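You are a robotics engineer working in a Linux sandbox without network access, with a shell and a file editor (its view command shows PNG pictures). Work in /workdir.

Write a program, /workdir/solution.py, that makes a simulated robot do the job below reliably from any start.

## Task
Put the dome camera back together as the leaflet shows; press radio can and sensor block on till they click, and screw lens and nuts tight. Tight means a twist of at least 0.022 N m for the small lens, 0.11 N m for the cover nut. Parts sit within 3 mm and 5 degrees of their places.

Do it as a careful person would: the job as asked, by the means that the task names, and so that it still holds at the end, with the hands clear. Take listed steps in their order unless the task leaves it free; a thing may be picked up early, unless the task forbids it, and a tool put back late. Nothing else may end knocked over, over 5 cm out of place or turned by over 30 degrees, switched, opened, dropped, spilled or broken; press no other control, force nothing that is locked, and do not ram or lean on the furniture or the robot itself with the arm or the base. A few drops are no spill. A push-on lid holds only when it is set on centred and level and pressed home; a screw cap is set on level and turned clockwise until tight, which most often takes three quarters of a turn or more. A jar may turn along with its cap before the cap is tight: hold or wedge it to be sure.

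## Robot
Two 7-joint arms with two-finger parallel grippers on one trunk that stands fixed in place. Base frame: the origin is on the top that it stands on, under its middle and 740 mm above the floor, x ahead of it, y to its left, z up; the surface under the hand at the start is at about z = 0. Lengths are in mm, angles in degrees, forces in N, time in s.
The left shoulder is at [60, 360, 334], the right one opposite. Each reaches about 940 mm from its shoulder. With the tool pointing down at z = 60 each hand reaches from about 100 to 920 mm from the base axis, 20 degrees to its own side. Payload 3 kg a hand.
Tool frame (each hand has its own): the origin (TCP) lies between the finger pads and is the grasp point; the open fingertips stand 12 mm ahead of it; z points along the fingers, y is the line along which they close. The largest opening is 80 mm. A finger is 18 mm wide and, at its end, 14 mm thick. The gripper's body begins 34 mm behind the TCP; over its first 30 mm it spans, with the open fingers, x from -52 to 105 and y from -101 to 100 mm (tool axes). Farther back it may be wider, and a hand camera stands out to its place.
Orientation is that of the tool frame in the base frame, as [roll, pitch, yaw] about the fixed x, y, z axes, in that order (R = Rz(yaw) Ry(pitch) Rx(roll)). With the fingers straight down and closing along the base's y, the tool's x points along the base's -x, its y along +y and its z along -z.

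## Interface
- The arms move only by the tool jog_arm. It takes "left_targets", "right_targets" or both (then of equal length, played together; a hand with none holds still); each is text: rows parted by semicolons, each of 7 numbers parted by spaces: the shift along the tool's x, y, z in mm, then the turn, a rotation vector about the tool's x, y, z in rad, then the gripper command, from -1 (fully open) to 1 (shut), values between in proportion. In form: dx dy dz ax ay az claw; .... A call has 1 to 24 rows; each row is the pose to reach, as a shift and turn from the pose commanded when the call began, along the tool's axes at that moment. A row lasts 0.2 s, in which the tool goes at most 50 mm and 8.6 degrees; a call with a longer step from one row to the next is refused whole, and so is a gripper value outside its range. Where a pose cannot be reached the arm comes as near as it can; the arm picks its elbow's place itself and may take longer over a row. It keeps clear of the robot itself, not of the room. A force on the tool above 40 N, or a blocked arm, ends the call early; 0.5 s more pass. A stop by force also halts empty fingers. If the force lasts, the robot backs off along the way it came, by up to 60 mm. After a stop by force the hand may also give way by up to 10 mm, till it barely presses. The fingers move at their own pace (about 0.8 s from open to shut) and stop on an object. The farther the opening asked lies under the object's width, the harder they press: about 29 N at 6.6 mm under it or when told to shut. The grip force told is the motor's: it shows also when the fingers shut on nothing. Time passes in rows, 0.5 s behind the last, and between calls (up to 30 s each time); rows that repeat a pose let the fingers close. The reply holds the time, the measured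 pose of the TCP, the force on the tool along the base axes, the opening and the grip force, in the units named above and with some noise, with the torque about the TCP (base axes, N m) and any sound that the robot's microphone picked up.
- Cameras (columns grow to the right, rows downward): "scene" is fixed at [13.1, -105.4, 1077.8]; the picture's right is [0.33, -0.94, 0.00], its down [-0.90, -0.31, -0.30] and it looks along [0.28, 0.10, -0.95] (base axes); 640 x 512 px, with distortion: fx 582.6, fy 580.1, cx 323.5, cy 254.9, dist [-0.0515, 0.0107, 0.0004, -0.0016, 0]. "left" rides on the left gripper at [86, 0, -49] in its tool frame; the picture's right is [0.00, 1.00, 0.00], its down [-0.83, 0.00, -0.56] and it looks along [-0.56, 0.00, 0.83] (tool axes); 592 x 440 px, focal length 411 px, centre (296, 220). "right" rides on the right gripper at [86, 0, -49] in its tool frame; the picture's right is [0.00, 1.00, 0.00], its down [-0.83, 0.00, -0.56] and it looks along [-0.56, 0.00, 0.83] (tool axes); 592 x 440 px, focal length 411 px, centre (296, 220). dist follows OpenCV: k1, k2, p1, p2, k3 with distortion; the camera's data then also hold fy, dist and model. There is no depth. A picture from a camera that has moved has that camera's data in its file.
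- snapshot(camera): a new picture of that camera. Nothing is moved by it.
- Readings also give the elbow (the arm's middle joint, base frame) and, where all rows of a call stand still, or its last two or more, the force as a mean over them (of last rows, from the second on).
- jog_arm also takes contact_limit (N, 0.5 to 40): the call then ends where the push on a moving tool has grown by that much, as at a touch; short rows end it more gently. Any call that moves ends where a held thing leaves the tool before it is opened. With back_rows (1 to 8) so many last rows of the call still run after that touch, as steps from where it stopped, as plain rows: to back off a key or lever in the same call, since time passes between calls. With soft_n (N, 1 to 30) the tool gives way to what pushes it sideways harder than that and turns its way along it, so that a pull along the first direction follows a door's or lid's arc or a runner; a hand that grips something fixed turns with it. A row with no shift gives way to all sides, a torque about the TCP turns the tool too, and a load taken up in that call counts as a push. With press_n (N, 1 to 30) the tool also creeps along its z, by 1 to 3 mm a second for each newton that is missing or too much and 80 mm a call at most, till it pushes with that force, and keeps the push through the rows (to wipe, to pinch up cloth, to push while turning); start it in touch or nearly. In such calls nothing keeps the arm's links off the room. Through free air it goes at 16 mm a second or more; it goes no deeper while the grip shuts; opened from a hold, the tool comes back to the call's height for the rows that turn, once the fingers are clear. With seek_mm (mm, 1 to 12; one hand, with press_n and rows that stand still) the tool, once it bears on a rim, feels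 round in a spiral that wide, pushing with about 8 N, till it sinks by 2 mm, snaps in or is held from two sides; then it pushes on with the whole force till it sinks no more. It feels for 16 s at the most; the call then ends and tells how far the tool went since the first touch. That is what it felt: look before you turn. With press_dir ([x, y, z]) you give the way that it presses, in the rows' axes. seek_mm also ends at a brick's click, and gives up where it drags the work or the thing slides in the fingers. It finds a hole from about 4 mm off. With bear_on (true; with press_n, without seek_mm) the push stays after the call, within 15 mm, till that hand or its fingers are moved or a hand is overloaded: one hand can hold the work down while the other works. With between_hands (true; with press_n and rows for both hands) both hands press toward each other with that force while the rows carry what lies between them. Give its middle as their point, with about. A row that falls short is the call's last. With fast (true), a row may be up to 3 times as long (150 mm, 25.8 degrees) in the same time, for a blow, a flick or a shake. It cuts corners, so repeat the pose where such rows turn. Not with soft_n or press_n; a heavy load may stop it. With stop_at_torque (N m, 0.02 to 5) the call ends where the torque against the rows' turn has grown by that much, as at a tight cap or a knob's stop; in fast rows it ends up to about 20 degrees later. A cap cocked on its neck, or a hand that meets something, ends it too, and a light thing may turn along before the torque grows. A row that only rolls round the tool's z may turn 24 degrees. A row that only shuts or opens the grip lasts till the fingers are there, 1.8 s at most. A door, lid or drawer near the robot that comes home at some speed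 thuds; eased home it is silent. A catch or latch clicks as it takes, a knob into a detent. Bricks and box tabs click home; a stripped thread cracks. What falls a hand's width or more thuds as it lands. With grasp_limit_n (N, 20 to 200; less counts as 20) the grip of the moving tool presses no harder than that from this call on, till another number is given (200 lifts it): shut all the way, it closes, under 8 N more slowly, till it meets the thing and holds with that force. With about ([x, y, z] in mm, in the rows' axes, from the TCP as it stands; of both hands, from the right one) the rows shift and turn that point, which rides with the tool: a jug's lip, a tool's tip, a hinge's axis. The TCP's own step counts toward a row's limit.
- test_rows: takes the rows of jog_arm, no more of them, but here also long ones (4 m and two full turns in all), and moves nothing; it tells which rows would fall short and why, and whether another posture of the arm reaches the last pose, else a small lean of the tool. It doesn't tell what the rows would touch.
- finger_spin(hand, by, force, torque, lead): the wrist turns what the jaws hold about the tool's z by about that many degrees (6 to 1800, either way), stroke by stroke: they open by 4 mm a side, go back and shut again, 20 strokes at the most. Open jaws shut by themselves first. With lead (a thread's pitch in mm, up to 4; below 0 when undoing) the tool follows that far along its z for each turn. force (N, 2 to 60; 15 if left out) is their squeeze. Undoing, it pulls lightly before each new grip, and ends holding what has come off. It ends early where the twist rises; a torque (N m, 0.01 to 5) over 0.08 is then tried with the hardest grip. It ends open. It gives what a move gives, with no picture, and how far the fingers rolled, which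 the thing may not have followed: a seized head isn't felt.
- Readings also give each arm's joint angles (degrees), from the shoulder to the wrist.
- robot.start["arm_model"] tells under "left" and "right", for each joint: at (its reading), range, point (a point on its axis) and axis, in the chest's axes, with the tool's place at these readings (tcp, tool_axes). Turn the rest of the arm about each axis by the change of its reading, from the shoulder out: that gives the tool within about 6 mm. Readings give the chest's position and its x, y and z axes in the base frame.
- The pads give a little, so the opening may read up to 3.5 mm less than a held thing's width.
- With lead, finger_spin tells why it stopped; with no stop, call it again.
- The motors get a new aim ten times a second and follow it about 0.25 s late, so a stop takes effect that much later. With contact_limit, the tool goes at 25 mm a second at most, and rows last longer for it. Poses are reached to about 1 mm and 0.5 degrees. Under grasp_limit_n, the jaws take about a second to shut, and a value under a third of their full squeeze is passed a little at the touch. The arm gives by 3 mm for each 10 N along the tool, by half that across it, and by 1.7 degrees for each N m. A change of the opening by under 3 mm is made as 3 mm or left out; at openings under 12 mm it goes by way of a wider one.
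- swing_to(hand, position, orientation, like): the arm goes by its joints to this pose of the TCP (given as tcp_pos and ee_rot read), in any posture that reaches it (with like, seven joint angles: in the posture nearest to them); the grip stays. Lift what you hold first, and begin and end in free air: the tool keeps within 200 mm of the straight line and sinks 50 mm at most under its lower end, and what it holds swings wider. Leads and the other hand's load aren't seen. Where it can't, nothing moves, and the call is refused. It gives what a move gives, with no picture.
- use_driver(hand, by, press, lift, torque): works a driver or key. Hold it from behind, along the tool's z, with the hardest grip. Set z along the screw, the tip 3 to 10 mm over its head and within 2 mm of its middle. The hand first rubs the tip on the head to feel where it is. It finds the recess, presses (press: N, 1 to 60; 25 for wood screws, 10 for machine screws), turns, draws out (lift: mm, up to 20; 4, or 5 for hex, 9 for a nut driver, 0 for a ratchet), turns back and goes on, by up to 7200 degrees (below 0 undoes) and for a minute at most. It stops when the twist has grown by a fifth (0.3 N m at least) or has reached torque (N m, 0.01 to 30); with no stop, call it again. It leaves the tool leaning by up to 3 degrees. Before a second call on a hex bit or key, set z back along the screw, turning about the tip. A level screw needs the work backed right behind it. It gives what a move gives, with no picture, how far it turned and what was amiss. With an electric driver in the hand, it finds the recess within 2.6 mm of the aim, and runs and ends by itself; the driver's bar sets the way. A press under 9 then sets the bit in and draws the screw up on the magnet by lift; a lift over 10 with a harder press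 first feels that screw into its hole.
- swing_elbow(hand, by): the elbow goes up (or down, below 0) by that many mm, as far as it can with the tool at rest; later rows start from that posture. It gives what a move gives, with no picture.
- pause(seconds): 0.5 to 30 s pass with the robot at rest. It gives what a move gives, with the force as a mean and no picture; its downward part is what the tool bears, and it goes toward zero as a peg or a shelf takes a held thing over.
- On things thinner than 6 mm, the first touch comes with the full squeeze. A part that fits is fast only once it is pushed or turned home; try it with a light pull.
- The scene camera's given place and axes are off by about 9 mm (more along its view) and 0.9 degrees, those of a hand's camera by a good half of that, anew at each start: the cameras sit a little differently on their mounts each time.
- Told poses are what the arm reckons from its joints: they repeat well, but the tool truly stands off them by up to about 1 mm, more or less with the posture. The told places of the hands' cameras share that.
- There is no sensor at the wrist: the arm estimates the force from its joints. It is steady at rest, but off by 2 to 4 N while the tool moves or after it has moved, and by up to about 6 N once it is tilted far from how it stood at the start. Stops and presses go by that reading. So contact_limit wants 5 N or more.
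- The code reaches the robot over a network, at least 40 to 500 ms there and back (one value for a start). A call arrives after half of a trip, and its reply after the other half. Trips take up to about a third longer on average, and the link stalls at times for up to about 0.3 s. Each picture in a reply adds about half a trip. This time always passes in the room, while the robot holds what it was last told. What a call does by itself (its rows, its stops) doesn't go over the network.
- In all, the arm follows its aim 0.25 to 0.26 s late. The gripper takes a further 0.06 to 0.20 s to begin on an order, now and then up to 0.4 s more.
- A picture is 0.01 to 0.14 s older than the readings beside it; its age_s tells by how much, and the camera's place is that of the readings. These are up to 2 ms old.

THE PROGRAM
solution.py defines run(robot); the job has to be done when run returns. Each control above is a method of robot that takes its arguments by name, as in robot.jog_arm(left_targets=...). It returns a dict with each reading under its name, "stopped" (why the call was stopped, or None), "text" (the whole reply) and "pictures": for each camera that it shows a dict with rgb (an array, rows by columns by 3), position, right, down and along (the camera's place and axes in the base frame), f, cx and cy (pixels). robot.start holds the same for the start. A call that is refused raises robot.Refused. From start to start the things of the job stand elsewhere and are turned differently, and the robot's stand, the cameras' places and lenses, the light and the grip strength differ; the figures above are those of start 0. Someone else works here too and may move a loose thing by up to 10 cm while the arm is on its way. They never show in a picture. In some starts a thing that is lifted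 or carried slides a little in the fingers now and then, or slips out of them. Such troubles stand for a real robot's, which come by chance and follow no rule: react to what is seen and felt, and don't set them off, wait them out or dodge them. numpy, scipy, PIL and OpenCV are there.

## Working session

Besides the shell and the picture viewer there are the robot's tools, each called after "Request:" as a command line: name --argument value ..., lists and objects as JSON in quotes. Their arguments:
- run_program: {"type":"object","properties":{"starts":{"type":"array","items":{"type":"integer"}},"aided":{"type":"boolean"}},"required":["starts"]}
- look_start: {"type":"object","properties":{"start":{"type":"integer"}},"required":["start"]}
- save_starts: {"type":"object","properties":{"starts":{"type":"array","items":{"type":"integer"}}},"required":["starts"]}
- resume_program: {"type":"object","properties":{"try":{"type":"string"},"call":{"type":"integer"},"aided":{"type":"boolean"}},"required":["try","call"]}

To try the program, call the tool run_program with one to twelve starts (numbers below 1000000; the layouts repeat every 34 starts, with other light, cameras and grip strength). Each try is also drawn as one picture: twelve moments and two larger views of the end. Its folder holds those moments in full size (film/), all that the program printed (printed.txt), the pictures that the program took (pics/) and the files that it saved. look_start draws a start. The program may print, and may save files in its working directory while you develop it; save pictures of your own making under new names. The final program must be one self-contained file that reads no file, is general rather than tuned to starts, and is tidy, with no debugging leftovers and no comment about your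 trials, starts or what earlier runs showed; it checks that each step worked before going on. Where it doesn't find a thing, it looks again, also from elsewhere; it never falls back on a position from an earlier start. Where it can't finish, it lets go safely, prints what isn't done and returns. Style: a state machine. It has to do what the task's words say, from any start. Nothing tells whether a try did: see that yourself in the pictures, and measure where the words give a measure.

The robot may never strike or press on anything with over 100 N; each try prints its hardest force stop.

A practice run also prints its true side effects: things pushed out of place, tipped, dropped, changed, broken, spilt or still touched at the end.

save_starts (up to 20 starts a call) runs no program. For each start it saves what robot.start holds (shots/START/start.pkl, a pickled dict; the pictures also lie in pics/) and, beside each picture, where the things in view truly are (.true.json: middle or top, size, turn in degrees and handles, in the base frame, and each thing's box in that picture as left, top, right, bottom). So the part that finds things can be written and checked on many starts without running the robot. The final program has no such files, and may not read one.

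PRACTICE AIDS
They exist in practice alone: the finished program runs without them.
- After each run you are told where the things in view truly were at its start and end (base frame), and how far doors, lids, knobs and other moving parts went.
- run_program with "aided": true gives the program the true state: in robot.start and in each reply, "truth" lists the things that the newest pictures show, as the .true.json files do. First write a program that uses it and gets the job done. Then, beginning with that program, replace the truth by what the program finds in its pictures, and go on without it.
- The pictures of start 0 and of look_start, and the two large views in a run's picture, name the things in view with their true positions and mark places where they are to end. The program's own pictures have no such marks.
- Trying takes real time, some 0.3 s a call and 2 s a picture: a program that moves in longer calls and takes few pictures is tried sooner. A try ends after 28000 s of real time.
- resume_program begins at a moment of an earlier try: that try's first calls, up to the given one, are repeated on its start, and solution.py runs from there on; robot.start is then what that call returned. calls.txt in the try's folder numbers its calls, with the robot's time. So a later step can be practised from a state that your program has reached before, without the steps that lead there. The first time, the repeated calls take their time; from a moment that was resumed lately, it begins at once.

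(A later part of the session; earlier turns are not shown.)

View /workdir/pics/m.png

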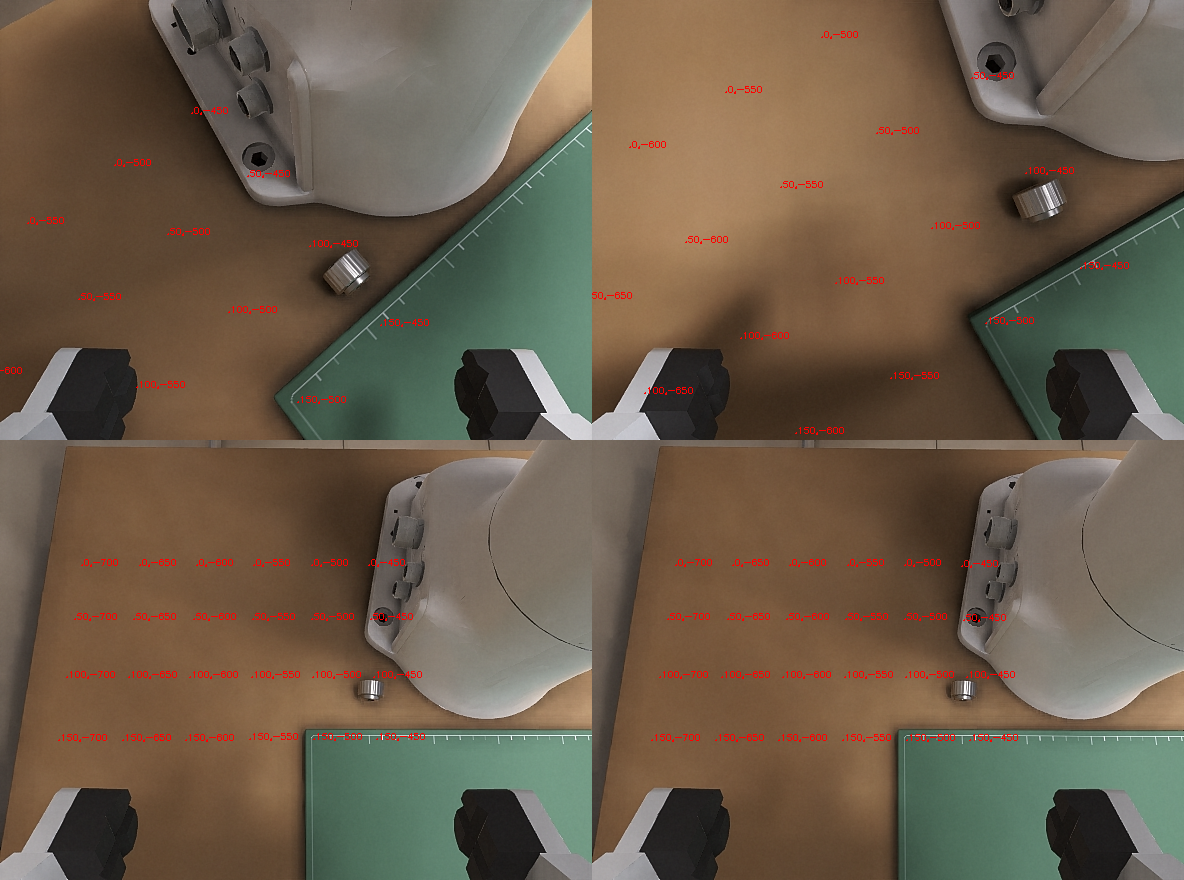

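```bash
cd /workdir; ls; wc -l src/*.py; cat src/i_job.py
```

```text
dev
pics
runs
shots
solution.py
src
src_old1
src_old2
src_old3
src_old4
src_old5
src_old6
src_old7
src_old8
src_old9
start0
summ.py
    92 src/a_geom.py
   116 src/b_arm.py
   178 src/c_shapes.py
   226 src/d_view.py
   176 src/e_parts.py
   301 src/f_room.py
   173 src/g_drive.py
   416 src/h_plan.py
   659 src/i_job.py
  2337 total


# ---------------------------------------------------------------- calibrating the hands' cameras

# Views of the dome base as (yaw, pitch, distance, offset of the aim).
CALIBRATION_VIEWS = ((-45, 34, 230, (0, 0)), (-45, 0, 215, (20, 20)), (45, 10, 215, (-20, 20)),
                     (-135, 10, 215, (20, -20)), (135, 15, 215, (-20, -20)), (-90, 50, 225, (0, 0)))


def find_base(view):
    """(likeness, pose) of the dome base's rim, which stands near the middle of the mat."""
    mat = np.argwhere(cv2.blur(view.colours["mat"], (15, 15)) > 0.9)[:, ::-1]
    middle = np.median(view.on_level(mat, MAT_TOP), 0) if len(mat) else np.zeros(3)
    spots = view.on_level(hue_peaks(BASE, view)[:12], MAT_TOP)
    found = [sought(BASE_RIM, view, Pose(spot), 45) for spot in (middle, *spots)]
    return max(found, key=lambda pair: pair[0] - max(0.0, norm(pair[1].p - middle) - 120) / 500)


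def calibrated(views, base):
    """(mount, pose of the base, support) that make all views of the dome base agree."""
    seen = []
    for view in views:
        depths = [base.shifted(depth * view.camera.R[:, 2]) for depth in range(-18, 19, 2)]
        _, pose = max((sought(BASE_RIM, view, pose, 48) for pose in depths), key=lambda pair: pair[0])
        if not seen:
            base = spun_to_keys(BASE, view, pose)
        seen.append(Fit(BASE.shape, [view], Pose(pose.p, base.R), (5, 5, 8, 0, 0, 2), (4, 3, 2, 2)).pose.p)
    rows = np.vstack([*(np.c_[-view.tool.R, np.eye(3)] for view in views), vec(0, 0, 0, 0, 0, 3)])
    shift, place = np.linalg.lstsq(rows, np.r_[np.ravel(seen), 3 * MAT_TOP], rcond=None)[0].reshape(2, 3)
    mount, base = GIVEN_MOUNT.shifted(shift), Pose(place, base.R)

    def placed(x, view):
        return base.nudged(np.r_[x[6:9], 0, 0, x[9]]), view.tool * mount.nudged(x[:6])

    x, support, _ = fit_edges(BASE.shape, views, placed, (5, 5, 5, 0.01, 0.01, 0.01, 5, 5, 0.3, 0.02), (5, 4, 3, 2, 2))
    return mount.nudged(x[:6]), placed(x, views[0])[0], support


# ---------------------------------------------------------------- the job

# Where the hands look for parts, about the dome base: at first, and when one is missing.
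SURVEY_SPOTS = ((110, 330), (-160, 290), (-170, 90), (110, 110), (110, -110), (-170, -90), (-160, -290), (110, -330))
SEARCH_SPOTS = (*SURVEY_SPOTS, *product((-30, -250, 170), (-430, -210, 0, 210, 430)))
TOUCH, CLICK_FORCES = 6.0, (22.0, 30.0)
SEATED = 2.0
WIGGLES = (1.3, 2.3)
STROKE, STROKE_PLAY = 230.0, 5.5
MOST_SETBACKS = 10


class Attempt:
    """How far the work on one part has come.

    placed: it has been let go on the assembly. fast: it has clicked or is tight. sighted: the assembly has been
    seen anew for it. turned: the degrees that it has been screwed on by. unsearched: where it has yet to be sought.
    """

    def __init__(self):
        self.setbacks = self.stagings = self.nudges = self.turned = 0
        self.placed = self.fast = self.sighted = False
        self.unsearched = list(SEARCH_SPOTS)


class Job:
    """A state machine: each state is a method that returns the next one, or raises a Setback."""

    def __init__(self, robot):
        self.body, self.room = Body(robot), Room()
        self.pilot = Pilot(self.body, self.room)
        self.steps, self.attempt = list(STEPS), Attempt()
        self.uncalibrated = list(self.body.hands)
        self.thing = self.plan = self.views = None
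        self.doubted, self.failed = [], []

    def run(self):
        state = self.wake
        while state and self.attempt.setbacks < MOST_SETBACKS + 6:
            state = self.advance(state)
        for step in self.steps:
            print(f"Not done: {step.kind.name}")

    def advance(self, state):
        try:
            return state()
        except (Setback, ValueError, cv2.error) as setback:
            print(f"Setback: {setback}")
            self.attempt.setbacks += 1
            return self.recover

    @property
    def step(self):
        return self.steps[0]

    @property
    def hand(self):
        return self.plan.hand

    @property
    def host(self):
        return next(thing for thing in self.room.fitted if thing.kind is self.step.host)

    @property
    def landmark(self):
        """The topmost of the large parts of the assembly."""
        return [thing for thing in self.room.fitted if thing.kind in (BASE, MAINBOARD, COVER)][-1]

    @property
    def goal(self):
        return self.host.pose * self.step.place

    @property
    def yaws(self):
        """Sides to look from, with another one preferred after each setback."""
        return [yaw + 45 * self.attempt.setbacks for yaw in range(0, 360, 30)]

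    def around(self, *without):
        return [thing.body for thing in self.room.fitted if thing not in without]

    def carried(self, view):
        return [(hand.held.kind.shape, view.tool * hand.held.pose) for hand in self.body.hands if hand.held]

    def look_at(self, target, distance, hands=None, **directions):
        """(hand, view) of the target from above, or None where no hand can take one."""
        found = self.pilot.viewpoint(hands or self.body.hands, target, distance, **directions)
        if not found:
            return None
        try:
            self.pilot.travel(*found)
        except Refusal:
            return None
        return found[0], found[0].look()

    def look_again(self, hand, target, distance):
        """A view of the target from another side than the hand is on, or None."""
        yaw = Pose(R=hand.pose.R @ pointing_down()).yaw
        look = self.look_at(target, distance, [hand], pitches=(0, 10, -12, 22),
                            yaws=[yaw + change for change in (60, -60, 90, -90, 35, -35, 130, -130)])
        return look and look[1]

    # Getting to know the scene

    def wake(self):
        for hand in self.body.hands:
            self.pilot.swing(hand, ASIDE)
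        return self.locate

    def locate(self):
        view = self.body.overview()
        view.cast = colour_cast([view])
        likeness, pose = find_base(view)
        if likeness < 0.2:
            raise Setback("the dome base is not in sight")
        self.room.board, self.room.fitted = pose, [Thing(BASE, pose)]
        self.uncalibrated = list(self.body.hands)
        return self.calibrate

    def calibrate(self):
        hand, base = self.uncalibrated[0], self.room.fitted[0]
        hand.mount, hand.offset = GIVEN_MOUNT, np.zeros(3)
        mirror = np.sign(hand.arm.shoulder[1])
        looks = [self.look_at(base.pose.p + (*aim, 17), distance, [hand], yaws=[mirror * yaw + change for change in (0, 20, -20)],
                              pitches=[pitch, pitch - 12]) for yaw, pitch, distance, aim in CALIBRATION_VIEWS]
        views = [view for _, view in filter(None, looks)]
        if len(views) < 4:
            raise Setback(f"the {hand.name} camera cannot view the dome base")
        hand.cast = colour_cast(views)
        for view in views:
            view.cast = hand.cast
        mount, pose, support = calibrated(views, base.pose)
        first = len(self.uncalibrated) == len(HANDS)
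        if support < 0.5 or not (first or norm(base.pose.p - pose.p) < 6):
            raise Setback(f"the {hand.name} camera's views of the dome base disagree")
        if first:
            base.pose = flat(*pose.p[:2], MAT_TOP, pose.yaw)
            self.room.board = Pose(base.pose.p)
        hand.mount, hand.offset = mount, base.pose.p - pose.p
        self.uncalibrated.remove(hand)
        return self.calibrate if self.uncalibrated else self.survey

    def note(self, view):
        """Adds the parts in the view to the known loose ones."""
        wanted = [step.kind for step in self.steps]
        things = spot_things(view, dict.fromkeys(wanted), self.room)
        for thing in things:
            thing.score -= 0.25 * sum(kind is thing.kind and norm(spot - thing.middle[:2]) < 12 for kind, spot in self.doubted)
        self.room.loose = sifted(self.room.loose + things, wanted)

    def scan(self, spot, **directions):
        look = self.look_at(self.room.board((*spot, 0)), 330, **directions)
        if look:
            self.note(look[1])

    def survey(self):
        for spot in SURVEY_SPOTS:
            self.scan(spot)
        return self.choose

    def candidates(self):
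        return sorted((thing for thing in self.room.loose if thing.kind is self.step.kind), key=lambda thing: -thing.score)

    def search(self):
        """Looks for the missing part where it was last seen for sure, and goes on from spot to spot."""
        spots = self.attempt.unsearched
        if self.thing and self.thing.score >= CONVINCING:
            last = self.room.board.inv()(self.thing.middle)[:2]
            spots[:] = [last, *sorted(spots, key=lambda spot: norm(spot - last))]
        while spots:
            self.scan(spots.pop(0), yaws=self.yaws)
            if self.candidates():
                return self.choose
        self.attempt.unsearched, self.doubted = list(SEARCH_SPOTS), []
        raise Setback(f"the {self.step.kind.name} is not in sight")

    def sight(self, view, thing, guess=None, hiding=()):
        """Corrects the place of the whole assembly by where the view shows this part of it; tells whether it does."""
        fit = sighting(thing.kind, view, guess or thing.pose, [*self.around(thing), *self.carried(view), *hiding])
        seen = fit.count > 100 and fit.support > (0.45 if thing.kind in (MAINBOARD, LINER) else 0.33)
        if seen:
            self.room.move_assembly(thing.pose, fit.pose)
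        return seen

    def relocate(self):
        """Looks for the assembly from higher up, since it is not seen where it stood."""
        landmark, before = self.landmark, self.landmark.pose
        look = self.look_at(landmark.middle, 340, [self.hand], yaws=self.yaws)
        if not look:
            raise Setback("the hand cannot look at the assembly")
        view = look[1]
        _, guess = max((sought(landmark.kind.shape, view, before * flat(0, 0, 0, yaw), 120, self.carried(view))
                        for yaw in range(-45, 46, 3)), key=lambda pair: pair[0])
        if not (self.sight(view, landmark) or self.sight(view, landmark, guess)):
            raise Setback("the assembly is not in sight")
        self.attempt.sighted = norm(landmark.pose.p - before.p) < 10 and landmark.pose.angle_to(before) < 10
        if self.hand.held:
            return self.carry if self.attempt.sighted else self.stage
        return self.inspect

    # Taking a part

    def grasps(self):
        return Grasps(self.pilot, self.room.imagined([self.thing]), self.goal if self.wanted else None, self.failed)

    def fetching_cost(self, thing, gone=None, fitted=()):
        """What it would cost to take the Thing with another one gone, or with more parts fitted."""
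        plan = Grasps(self.pilot, self.room.imagined([thing, gone], fitted), None, []).fetch(thing, self.body.hands)
        return plan.cost if plan else np.inf

    def hemmed_in(self):
        """A part for a later step that will be hard to take once the next one is fitted, or None."""
        fitted = Thing(self.step.kind, self.goal)
        near = [thing for thing in self.room.loose if thing.kind is not fitted.kind and thing.score > 0.7
                and norm(thing.middle - fitted.middle) < 2 * fitted.kind.radius and self.attempt.setbacks < 3]
        return next((thing for thing in near if self.fetching_cost(thing, fitted=[fitted]) > self.fetching_cost(thing) + 120), None)

    def choose(self):
        if not self.steps:
            return self.finish
        if not self.candidates():
            return self.search
        self.thing = self.hemmed_in() or self.candidates()[0]
        return self.inspect

    @property
    def wanted(self):
        """Whether the part in hand is the one to fit now, rather than one to get out of the way."""
        return self.thing.kind is self.step.kind

    def doubt(self):
        """Forgets the part looked for, and trusts less what is seen there."""
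        self.room.loose = [other for other in self.room.loose if other is not self.thing]
        self.doubted.append((self.thing.kind, self.thing.middle[:2]))

    def recognised(self, thing, bar=CONVINCING):
        """Puts the Thing in the place of the one looked for; tells whether it is convincing and of that kind."""
        bar *= 0.7 if thing.kind.hue != "grey" else 0.88 if thing.pose.tilt > 60 else 1
        real = (thing.score * apartness(thing, self.views[0], self.around()) >= bar
                and self.room.open_ground(thing.kind, thing.middle[None])[0])
        if real and thing.kind is self.thing.kind:
            self.room.loose = [other for other in self.room.loose if other is not self.thing] + [thing]
            self.thing = thing
            return True
        self.doubt()
        self.room.loose += [thing] if real else []
        return False

    def rivals(self, thing):
        """The kinds still to come that may be taken for this doubtful Thing."""
        kinds = dict.fromkeys(step.kind for step in self.steps if thing.score < 0.9 and step.kind is not thing.kind)
        return [kind for kind in kinds if kind.hue == thing.kind.hue and 0.75 < kind.radius / thing.kind.radius < 1.33]

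    def planned(self, hands):
        """Plans how to take the part; tells whether there is a way."""
        plan = self.grasps().plan(self.thing, hands, 180 + 400 * self.attempt.stagings)
        self.plan = plan or self.plan
        return bool(plan)

    def inspect(self):
        kind, spot = self.thing.kind, self.thing.middle
        look = (self.look_at(spot, 165 + 1.1 * kind.radius, yaws=self.yaws, pitches=(22, 34, 10, 48, 0, -12))
                or self.look_at(spot, 280))
        if not look:
            self.doubt()
            raise Setback(f"no hand can look at the {kind.name}")
        hand, view = look
        self.views = [view]
        thing = identify(kind, self.views, spot, self.room, 14, self.around())
        if thing.score > 0.6 * CONVINCING and (thing.pose.tilt > 0.1 or thing.score < 0.8):
            self.views += filter(None, [self.look_again(hand, thing.middle, 165 + 1.1 * kind.radius)])
            thing = identify(kind, self.views, thing.middle, self.room, 6, self.around())
        outward = unit((spot - self.room.board.p) * X)
        thing = thing.topped(2 * Z + (self.thing.pose.R[:, 2] if self.attempt.stagings else outward))
        rivals = [identify(rival, self.views, thing.middle, self.room, 6, self.around()) for rival in self.rivals(thing)]
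        if not self.recognised(max([thing, *rivals], key=lambda option: credit(option, self.room) + 0.1 * (option is thing))):
< truncated lines 342-392 >
...it=TOUCH)
            if touched and norm(hand.pose.p - station.pose.p) > (2.5 if plan.direct else 4.5):
                self.note(self.views[0])
                raise Setback(f"the fingers met something beside the {kind.name}")
        hand.settle()
        return self.nudge if plan.cage else self.grasp

    def nudge(self):
        """Pushes a part that lies too near the robot for a firm grasp to where there is more room."""
        hand, plan = self.hand, self.plan
        caged = centred(self.thing.kind, hand.pose.inv() * self.thing.pose)
        hand.grip(plan.cage, grasp_limit_n=20)
        hand.move(Pose(hand.pose.p + plan.put.pose.p - plan.pick.pose.p, hand.pose.R), stride=3, contact_limit=TOUCH)
        self.thing.pose = hand.pose * caged.pose
        self.attempt.nudges += 1
        self.attempt.setbacks += self.attempt.nudges > 4
        self.withdraw(hand, RELEASE_PLAY, plan.put.up)
        return self.inspect if self.attempt.setbacks < MOST_SETBACKS else self.finish

    def grasp(self):
        hand, plan, station, kind = self.hand, self.plan, self.plan.pick, self.thing.kind
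        held = hand.pose.inv() * self.thing.pose
        if kind.soft:
            closed = hand.pinch(kind.section[0] if plan.width < kind.section[0] + 6 else plan.width)
        else:
            hand.grip(0, grasp_limit_n=200)
            closed = plan.width - 5 < hand.gap < plan.width + 2 if plan.direct else EMPTY_GAP < hand.gap < plan.width + 6
        if not closed:
            raise Setback(f"the fingers did not close on the {kind.name}")
        self.failed.pop()
        squared = (station.pose.inv() * flat(*self.thing.pose.p, self.thing.pose.yaw)).R if plan.direct else held.R
        hand.held = centred(kind, Pose(held.p, squared))
        self.room.loose = [other for other in self.room.loose if other is not self.thing]
        if self.attempt.placed and self.step.thread:
            return self.screw
        self.attempt.placed = False
        hand.go(hand.pose.shifted(10 * station.up), stride=4)
        self.pilot.rise(hand, station.up)
        return self.carry

    def check_hold(self):
        if self.hand.gap < EMPTY_GAP:
            raise Setback(f"the {self.thing.kind.name} has left the fingers")

    def carry(self):
        self.check_hold()
        self.pilot.travel(self.hand, self.plan.put.q)
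        self.check_hold()
        return self.align if self.plan.direct else self.set_down

    def stage(self):
        """Changes the plan to setting the held part down, on a free spot or else where it lay."""
        plan = self.plan
        plan.put = self.grasps().setting_down(self.hand, self.hand.held, plan.width, plan.setting) or plan.pick
        plan.direct = False
        return self.carry

    def unhand(self):
        hand = self.hand
        if hand.held:
            self.thing, hand.held = Thing(hand.held.kind, hand.pose * hand.held.pose), None

    def withdraw(self, hand, play, up=Z):
        hand.grip(max(hand.gap, min(hand.gap, self.plan.width) + play))
        hand.go(hand.pose.shifted(12 * up), stride=5)
        self.pilot.rise(hand, up)
        hand.grip(FULL_GAP)

    def bare(self, view, spot, radius):
        """Whether nothing but mat shows round the spot."""
        span = np.arange(-radius - 8, radius + 8, 2.0)
        points = spot + grid(span, span, [0])
        shown = view.shows(points, self.carried(view) + self.around()).reshape(len(span), -1)
        points = points[(cv2.erode(np.uint8(shown), np.ones((9, 9))).ravel() > 0) & (norm(points - spot) < radius)]
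        return not len(points) or np.sum(view.sample(view.project(points), view.colours["mat"]) < 0.5) < 15

    def set_down(self):
        hand, station = self.hand, self.plan.put
        spot = (station.pose * hand.held.pose)(hand.held.kind.middle) * (1, 1, 0) + MAT_TOP * Z
        if station is not self.plan.pick and not self.bare(hand.look(), spot, hand.held.kind.radius + 14):
            self.room.taken_spots.append(spot)
            return self.stage
        hand.go(station.pose.shifted(14 * station.up), stride=20)
        hand.move(station.pose.shifted(-3 * Z), stride=3, contact_limit=5)
        self.unhand()
        self.room.loose.append(self.thing)
        self.attempt.stagings += self.wanted
        self.attempt.setbacks += self.attempt.stagings > 3 or not self.wanted
        self.withdraw(hand, PICK_PLAY + 4, station.up)
        return self.finish if self.attempt.setbacks >= MOST_SETBACKS else self.inspect if self.wanted else self.choose

    # Fitting a part

    def sight_held(self, view, hand):
        """Corrects the held part's pose, which may have slid along the fingers; tells whether it shows there."""
        held = hand.held
        fit = max((Fit(held.kind.shape, [view], view.tool * held.pose.shifted(slide * Z), (0.04, 0.2, 1, 0, 0.05, 0.5),
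                       (5, 4, 3, 2), axes=view.tool.R) for slide in np.arange(-3, 9, 1.5)), key=lambda fit: fit.support)
        seen = fit.support > (0.3 if held.kind.soft else 0.38)
        if seen:
            held.pose = view.tool.inv() * fit.pose
        return seen

    def seat(self):
        """The tool pose that has the held part in its place, turned as near as may be to how it is held now."""
        held, goal = self.hand.held, self.goal
        spin = (goal.inv() * self.hand.pose * held.pose).yaw
        spin -= wrap(spin, held.kind.symmetry) if held.kind.symmetry else 0
        return goal * flat(0, 0, 0, spin) * held.pose.inv()

    def height(self):
        """How far the held part is above its place."""
        return self.hand.pose.p[2] - self.seat().p[2]

    def align(self):
        hand = self.hand
        hand.go(self.seat().shifted((self.step.entry + 10) * Z), stride=20)
        view = hand.look()
        if not (self.sight_held(view, hand) or hand.held.kind.soft and hand.pinching):
            raise Setback(f"the {self.step.kind.name} does not sit in the fingers as it should")
        if not self.sight(view, self.host) and not self.attempt.sighted:
            return self.relocate
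        hand.go(self.seat().shifted((self.step.entry + 6.5) * Z), stride=5)
        for lift in (5, 3.5, 2):
            miss = self.seat().shifted((self.step.entry + lift) * Z).p - hand.pose.p
            hand.go(hand.pose.shifted(miss * (0.5, 0.5, 1)))
        return self.insert

    def sink(self):
        """Lowers the held part till it bears on something; tells whether it has come down to its landing."""
        hand, step = self.hand, self.step
        depth = self.height() - step.landing + (4.0 if step.thread else 0.5 if step.kind.soft else 1.5)
        hand.move(hand.pose.shifted(-max(depth, 0.0) * Z), stride=1.8, contact_limit=TOUCH)
        self.check_hold()
        return self.height() < step.landing + SEATED

    def insert(self):
        """Sinks the part into its place; where it catches, eases it in by wider and wider circles."""
        hand, step, self.body.heard = self.hand, self.step, ""
        landed = self.sink()
        for radius in WIGGLES:
            if not landed:
                hand.wiggle(radius, math.degrees(0.5 * radius / step.kind.radius))
                landed = self.sink()
            if not landed and self.sight_held(hand.look(), hand):
                landed = self.height() < step.landing + SEATED
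        if not landed and self.attempt.setbacks >= 2:
            hand.jog([Pose()] * 2, press_n=8, seek_mm=3)
            landed = self.sink()
        if not landed and self.height() > min(step.entry - 4, 9):
            raise Setback(f"the {step.kind.name} does not go into its place")
        if step.thread and self.height() < step.landing - 3:
            raise Setback(f"the {step.kind.name} has missed its thread")
        self.room.move_assembly(self.seat(), Pose(hand.pose.p, self.seat().R))
        return self.click if step.clicks else self.screw if step.thread else self.release

    def click(self):
        for force in CLICK_FORCES:
            self.hand.jog([Pose()] * 10, press_n=force)
            if "snap" in self.body.heard:
                break
        self.hand.jog([Pose()] * 5, press_n=3)
        self.attempt.fast = "snap" in self.body.heard or self.height() < 0.6
        if not self.attempt.fast:
            raise Setback(f"the {self.step.kind.name} did not click home")
        return self.release

    def screw(self):
        """Runs the part down its thread with a light grip, to just short of its seat."""
        hand, thread, attempt = self.hand, self.step.thread, self.attempt
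        self.unhand()
        attempt.placed = True
        hand.grip(self.plan.width + STROKE_PLAY)
        hand.roll(hand.roll_left())
        while attempt.turned < 360 * thread.turns - 50:
            forth = min(STROKE, 360 * thread.turns - 30 - attempt.turned)
            stopped = hand.stroke(min(STROKE / 2 - hand.roll_left(), STROKE + 20), forth, self.plan.width + STROKE_PLAY,
                                  thread.pitch * forth / 360, grasp_limit_n=20)
            attempt.turned += forth
            if stopped or hand.gap < self.plan.width - 4:
                raise Setback(f"the {self.step.kind.name} does not run down its thread")
        return self.tighten

    def tighten(self):
        """Turns till the twist has risen twice running, with the jaws closing along the rim to keep off the middle."""
        hand, thread, risen = self.hand, self.step.thread, 0
        outward = self.goal.p - self.host.pose.p
        for _ in range(7):
            if not risen:
                hand.grip(self.plan.width + STROKE_PLAY, grasp_limit_n=200)
                roll = hand.roll_left() - 45
                hand.roll(roll + wrap(signed_angle(Z, outward * (1, 1, 0), hand.pose.R[:, 1]) + 45 - roll, 180))
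            stopped = self.body.call("finger_spin", hand=hand.name, by=90, force=thread.squeeze, torque=thread.twist,
                                     lead=thread.pitch)
            risen = risen + 1 if "twist" in (stopped or "") else 0
            if risen == 2:
                self.attempt.fast = True
                return self.release
        raise Setback(f"the {self.step.kind.name} does not get tight")

    def release(self):
        self.unhand()
        self.attempt.placed = True
        self.withdraw(self.hand, RELEASE_PLAY)
        return self.tamp if self.step.kind.soft else self.verify

    def tamp(self):
        """Pushes a soft ring home with the fingertips, since its light grip lets it slide or cock."""
        hand, kind, above = self.hand, self.step.kind, self.hand.pose
        home = Pose(self.goal.p + (kind.height + FINGERTIP) * Z, above.R)
        hand.grip(kind.section[0] - 6)
        hand.move(home.shifted(-1.2 * Z), stride=1.8, contact_limit=TOUCH)
        if hand.pose.p[2] > home.p[2] + 1:
            hand.jog([Pose()] * 10, press_n=12)
        hand.go(above, stride=5)
        hand.grip(FULL_GAP)
        return self.verify

    def seen_at_place(self, view):
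        """The place of the part that has been let go, and the Thing that the view shows there."""
        self.sight(view, self.landmark, hiding=[self.thing.body])
        place = self.goal * flat(0, 0, 0, (self.goal.inv() * self.thing.pose).yaw)
        if self.step.thread:
            place.p[:2] = self.thing.pose.p[:2]
        return place, found_over(place, self.step, view, self.around())

    def verify(self):
        """Looks whether the part sits in its place; one that is only near it is taken again."""
        step, attempt = self.step, self.attempt
        place, thing = self.seen_at_place(self.hand.look())
        if thing.score < PLAIN and not attempt.fast:
            view = self.look_again(self.hand, place.p, 180)
            place, thing = self.seen_at_place(view) if view else (place, thing)
        offset, seen = place.inv() * thing.pose, thing.score >= PLAIN
        home = offset.p[2] < 2.5 and norm(offset.p[:2]) < 2.2
        if attempt.fast if (step.clicks or step.thread) and (home or not seen) else seen and home:
            self.room.fitted.append(thing if seen else Thing(step.kind, place))
            self.steps.pop(0)
            self.attempt, self.thing, self.doubted, self.failed = Attempt(), None, [], []
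            return self.choose
        attempt.fast, attempt.placed = False, seen
        self.thing = Thing(step.kind, thing.pose.shifted(max(0.0, step.landing - offset.p[2]) * Z * bool(step.thread)))
        if not seen:
            self.room.loose.append(self.thing)
            raise Setback(f"the {step.kind.name} is not at its place")
        put = self.plan.put
        pose = Pose(self.thing.pose.p + (step.kind.tips + FINGERTIP) * Z, put.pose.R)
        self.plan.pick = Station(0, pose, pose.shifted((put.hover.p[2] - pose.p[2]) * Z), put.q)
        attempt.setbacks += 1
        return self.pick if attempt.setbacks < MOST_SETBACKS else self.finish

    # Trouble and the end

    def holding(self, hand):
        """Whether the fingers still have their part; a soft one may be felt or seen."""
        return hand.gap > EMPTY_GAP and (not hand.held.kind.soft or hand.pinching or self.sight_held(hand.look(), hand))

    def recover(self):
        """Gets the hands into free air and decides where to go on."""
        attempt, lost = self.attempt, False
        for hand in self.body.hands:
            if hand.held and not self.holding(hand):
                attempt.placed = self.plan.direct and norm((hand.pose.p - self.goal.p)[:2]) < 25
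                fallen = self.seat() * hand.held.pose if attempt.placed else self.room.rest(hand.held.kind, np.eye(3), hand.pose.p)
                self.thing, hand.held, lost = Thing(hand.held.kind, fallen, CONVINCING), None, True
                self.room.loose += [] if attempt.placed else [self.thing]
            if hand.held or hand.gap > FULL_GAP - 1:
                self.pilot.rise(hand)
            else:
                self.withdraw(hand, RELEASE_PLAY, self.pilot.way_up(hand))
        if self.plan and self.hand.held:
            if attempt.setbacks > MOST_SETBACKS + 1:
                return self.abandon
            return self.carry if attempt.setbacks % 2 and attempt.setbacks < MOST_SETBACKS else self.stage
        if attempt.setbacks >= MOST_SETBACKS:
            return self.finish
        if self.uncalibrated:
            return self.wake
        return self.verify if attempt.placed else self.inspect if lost else self.choose

    def abandon(self):
        """Lowers a part that cannot be taken anywhere till it bears on what is below, and lets go of it."""
        self.hand.move(self.hand.pose.shifted(-self.hand.pose.p[2] * Z), stride=4, contact_limit=TOUCH)
        self.unhand()
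        self.withdraw(self.hand, PICK_PLAY)
        return self.finish

    def finish(self):
        self.attempt.setbacks = max(self.attempt.setbacks, MOST_SETBACKS)
        for hand in self.body.hands:
            self.pilot.swing(hand, PARKED)
        return None


def run(robot):
    Job(robot).run()
```

```bash
cd /workdir; sed -n 305,362p src/i_job.py
```

```text
        self.views = [view]
        thing = identify(kind, self.views, spot, self.room, 14, self.around())
        if thing.score > 0.6 * CONVINCING and (thing.pose.tilt > 0.1 or thing.score < 0.8):
            self.views += filter(None, [self.look_again(hand, thing.middle, 165 + 1.1 * kind.radius)])
            thing = identify(kind, self.views, thing.middle, self.room, 6, self.around())
        outward = unit((spot - self.room.board.p) * X)
        thing = thing.topped(2 * Z + (self.thing.pose.R[:, 2] if self.attempt.stagings else outward))
        rivals = [identify(rival, self.views, thing.middle, self.room, 6, self.around()) for rival in self.rivals(thing)]
        if not self.recognised(max([thing, *rivals], key=lambda option: credit(option, self.room) + 0.1 * (option is thing))):
            return self.search
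        if not self.planned(self.body.hands):
            return self.unblock
        return self.preview if kind is COVER and self.plan.direct else self.approach

    def unblock(self):
        """Turns to a neighbour that keeps the hand from the part, if there is one."""
        thing = self.thing
        near = [other for other in self.room.loose if other is not thing and norm(other.middle - thing.middle) < 140]
        for other in sorted(near, key=lambda other: norm(other.middle - thing.middle)):
            if self.attempt.setbacks < MOST_SETBACKS - 2 and self.fetching_cost(thing, gone=other) < np.inf:
                self.attempt.setbacks += 1
                self.thing = other
                return self.inspect
        if self.attempt.setbacks % 3 == 2:
            self.doubt()
        else:
            thing.score = min(thing.score, CONVINCING)
        raise Setback(f"no grasp fits the {thing.kind.name}")

    def preview(self):
        """Sights the assembly with the hand still empty, before a part that will hide it."""
        self.pilot.travel(self.hand, self.plan.put.q)
        self.attempt.sighted = self.sight(self.hand.look(), self.host) or self.attempt.sighted
        return self.approach if self.attempt.sighted else self.relocate

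    def approach(self):
        """Looks once more from right above the grasp."""
        self.failed.append(self.plan.pick.pose)
        self.pilot.travel(self.hand, self.plan.pick.q)
        self.failed.pop()
        self.views, expected = [self.views[0], self.hand.look()], self.thing.middle
        things = refined(self.thing.kind, self.views, self.thing.pose, self.room, self.around())
        thing = max(things, key=lambda thing: credit(thing, self.room))
        if thing.pose.tilt < 0.1:
            thing = slid(thing.kind, self.views[-1:], thing.pose, self.around())
        if not self.recognised(rated(thing.kind, self.views[-1:], thing.pose, self.around()), 0.8 * CONVINCING):
            return self.search
        feasible = self.planned([self.hand]) or self.planned(self.body.hands) or norm(self.thing.middle - expected) < 4
        return self.pick if feasible else self.unblock

    def pick(self):
        hand, plan, station, kind = self.hand, self.plan, self.plan.pick, self.thing.kind
        self.failed.append(station.pose)
        if np.abs(hand.q - station.q).max() > 10:
            self.pilot.travel(hand, station.q)
        hand.opening = min(FULL_GAP, plan.width + PICK_PLAY)
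        hand.go(station.hover)
        hand.go(station.pose.shifted(26 * station.up), stride=15)
```

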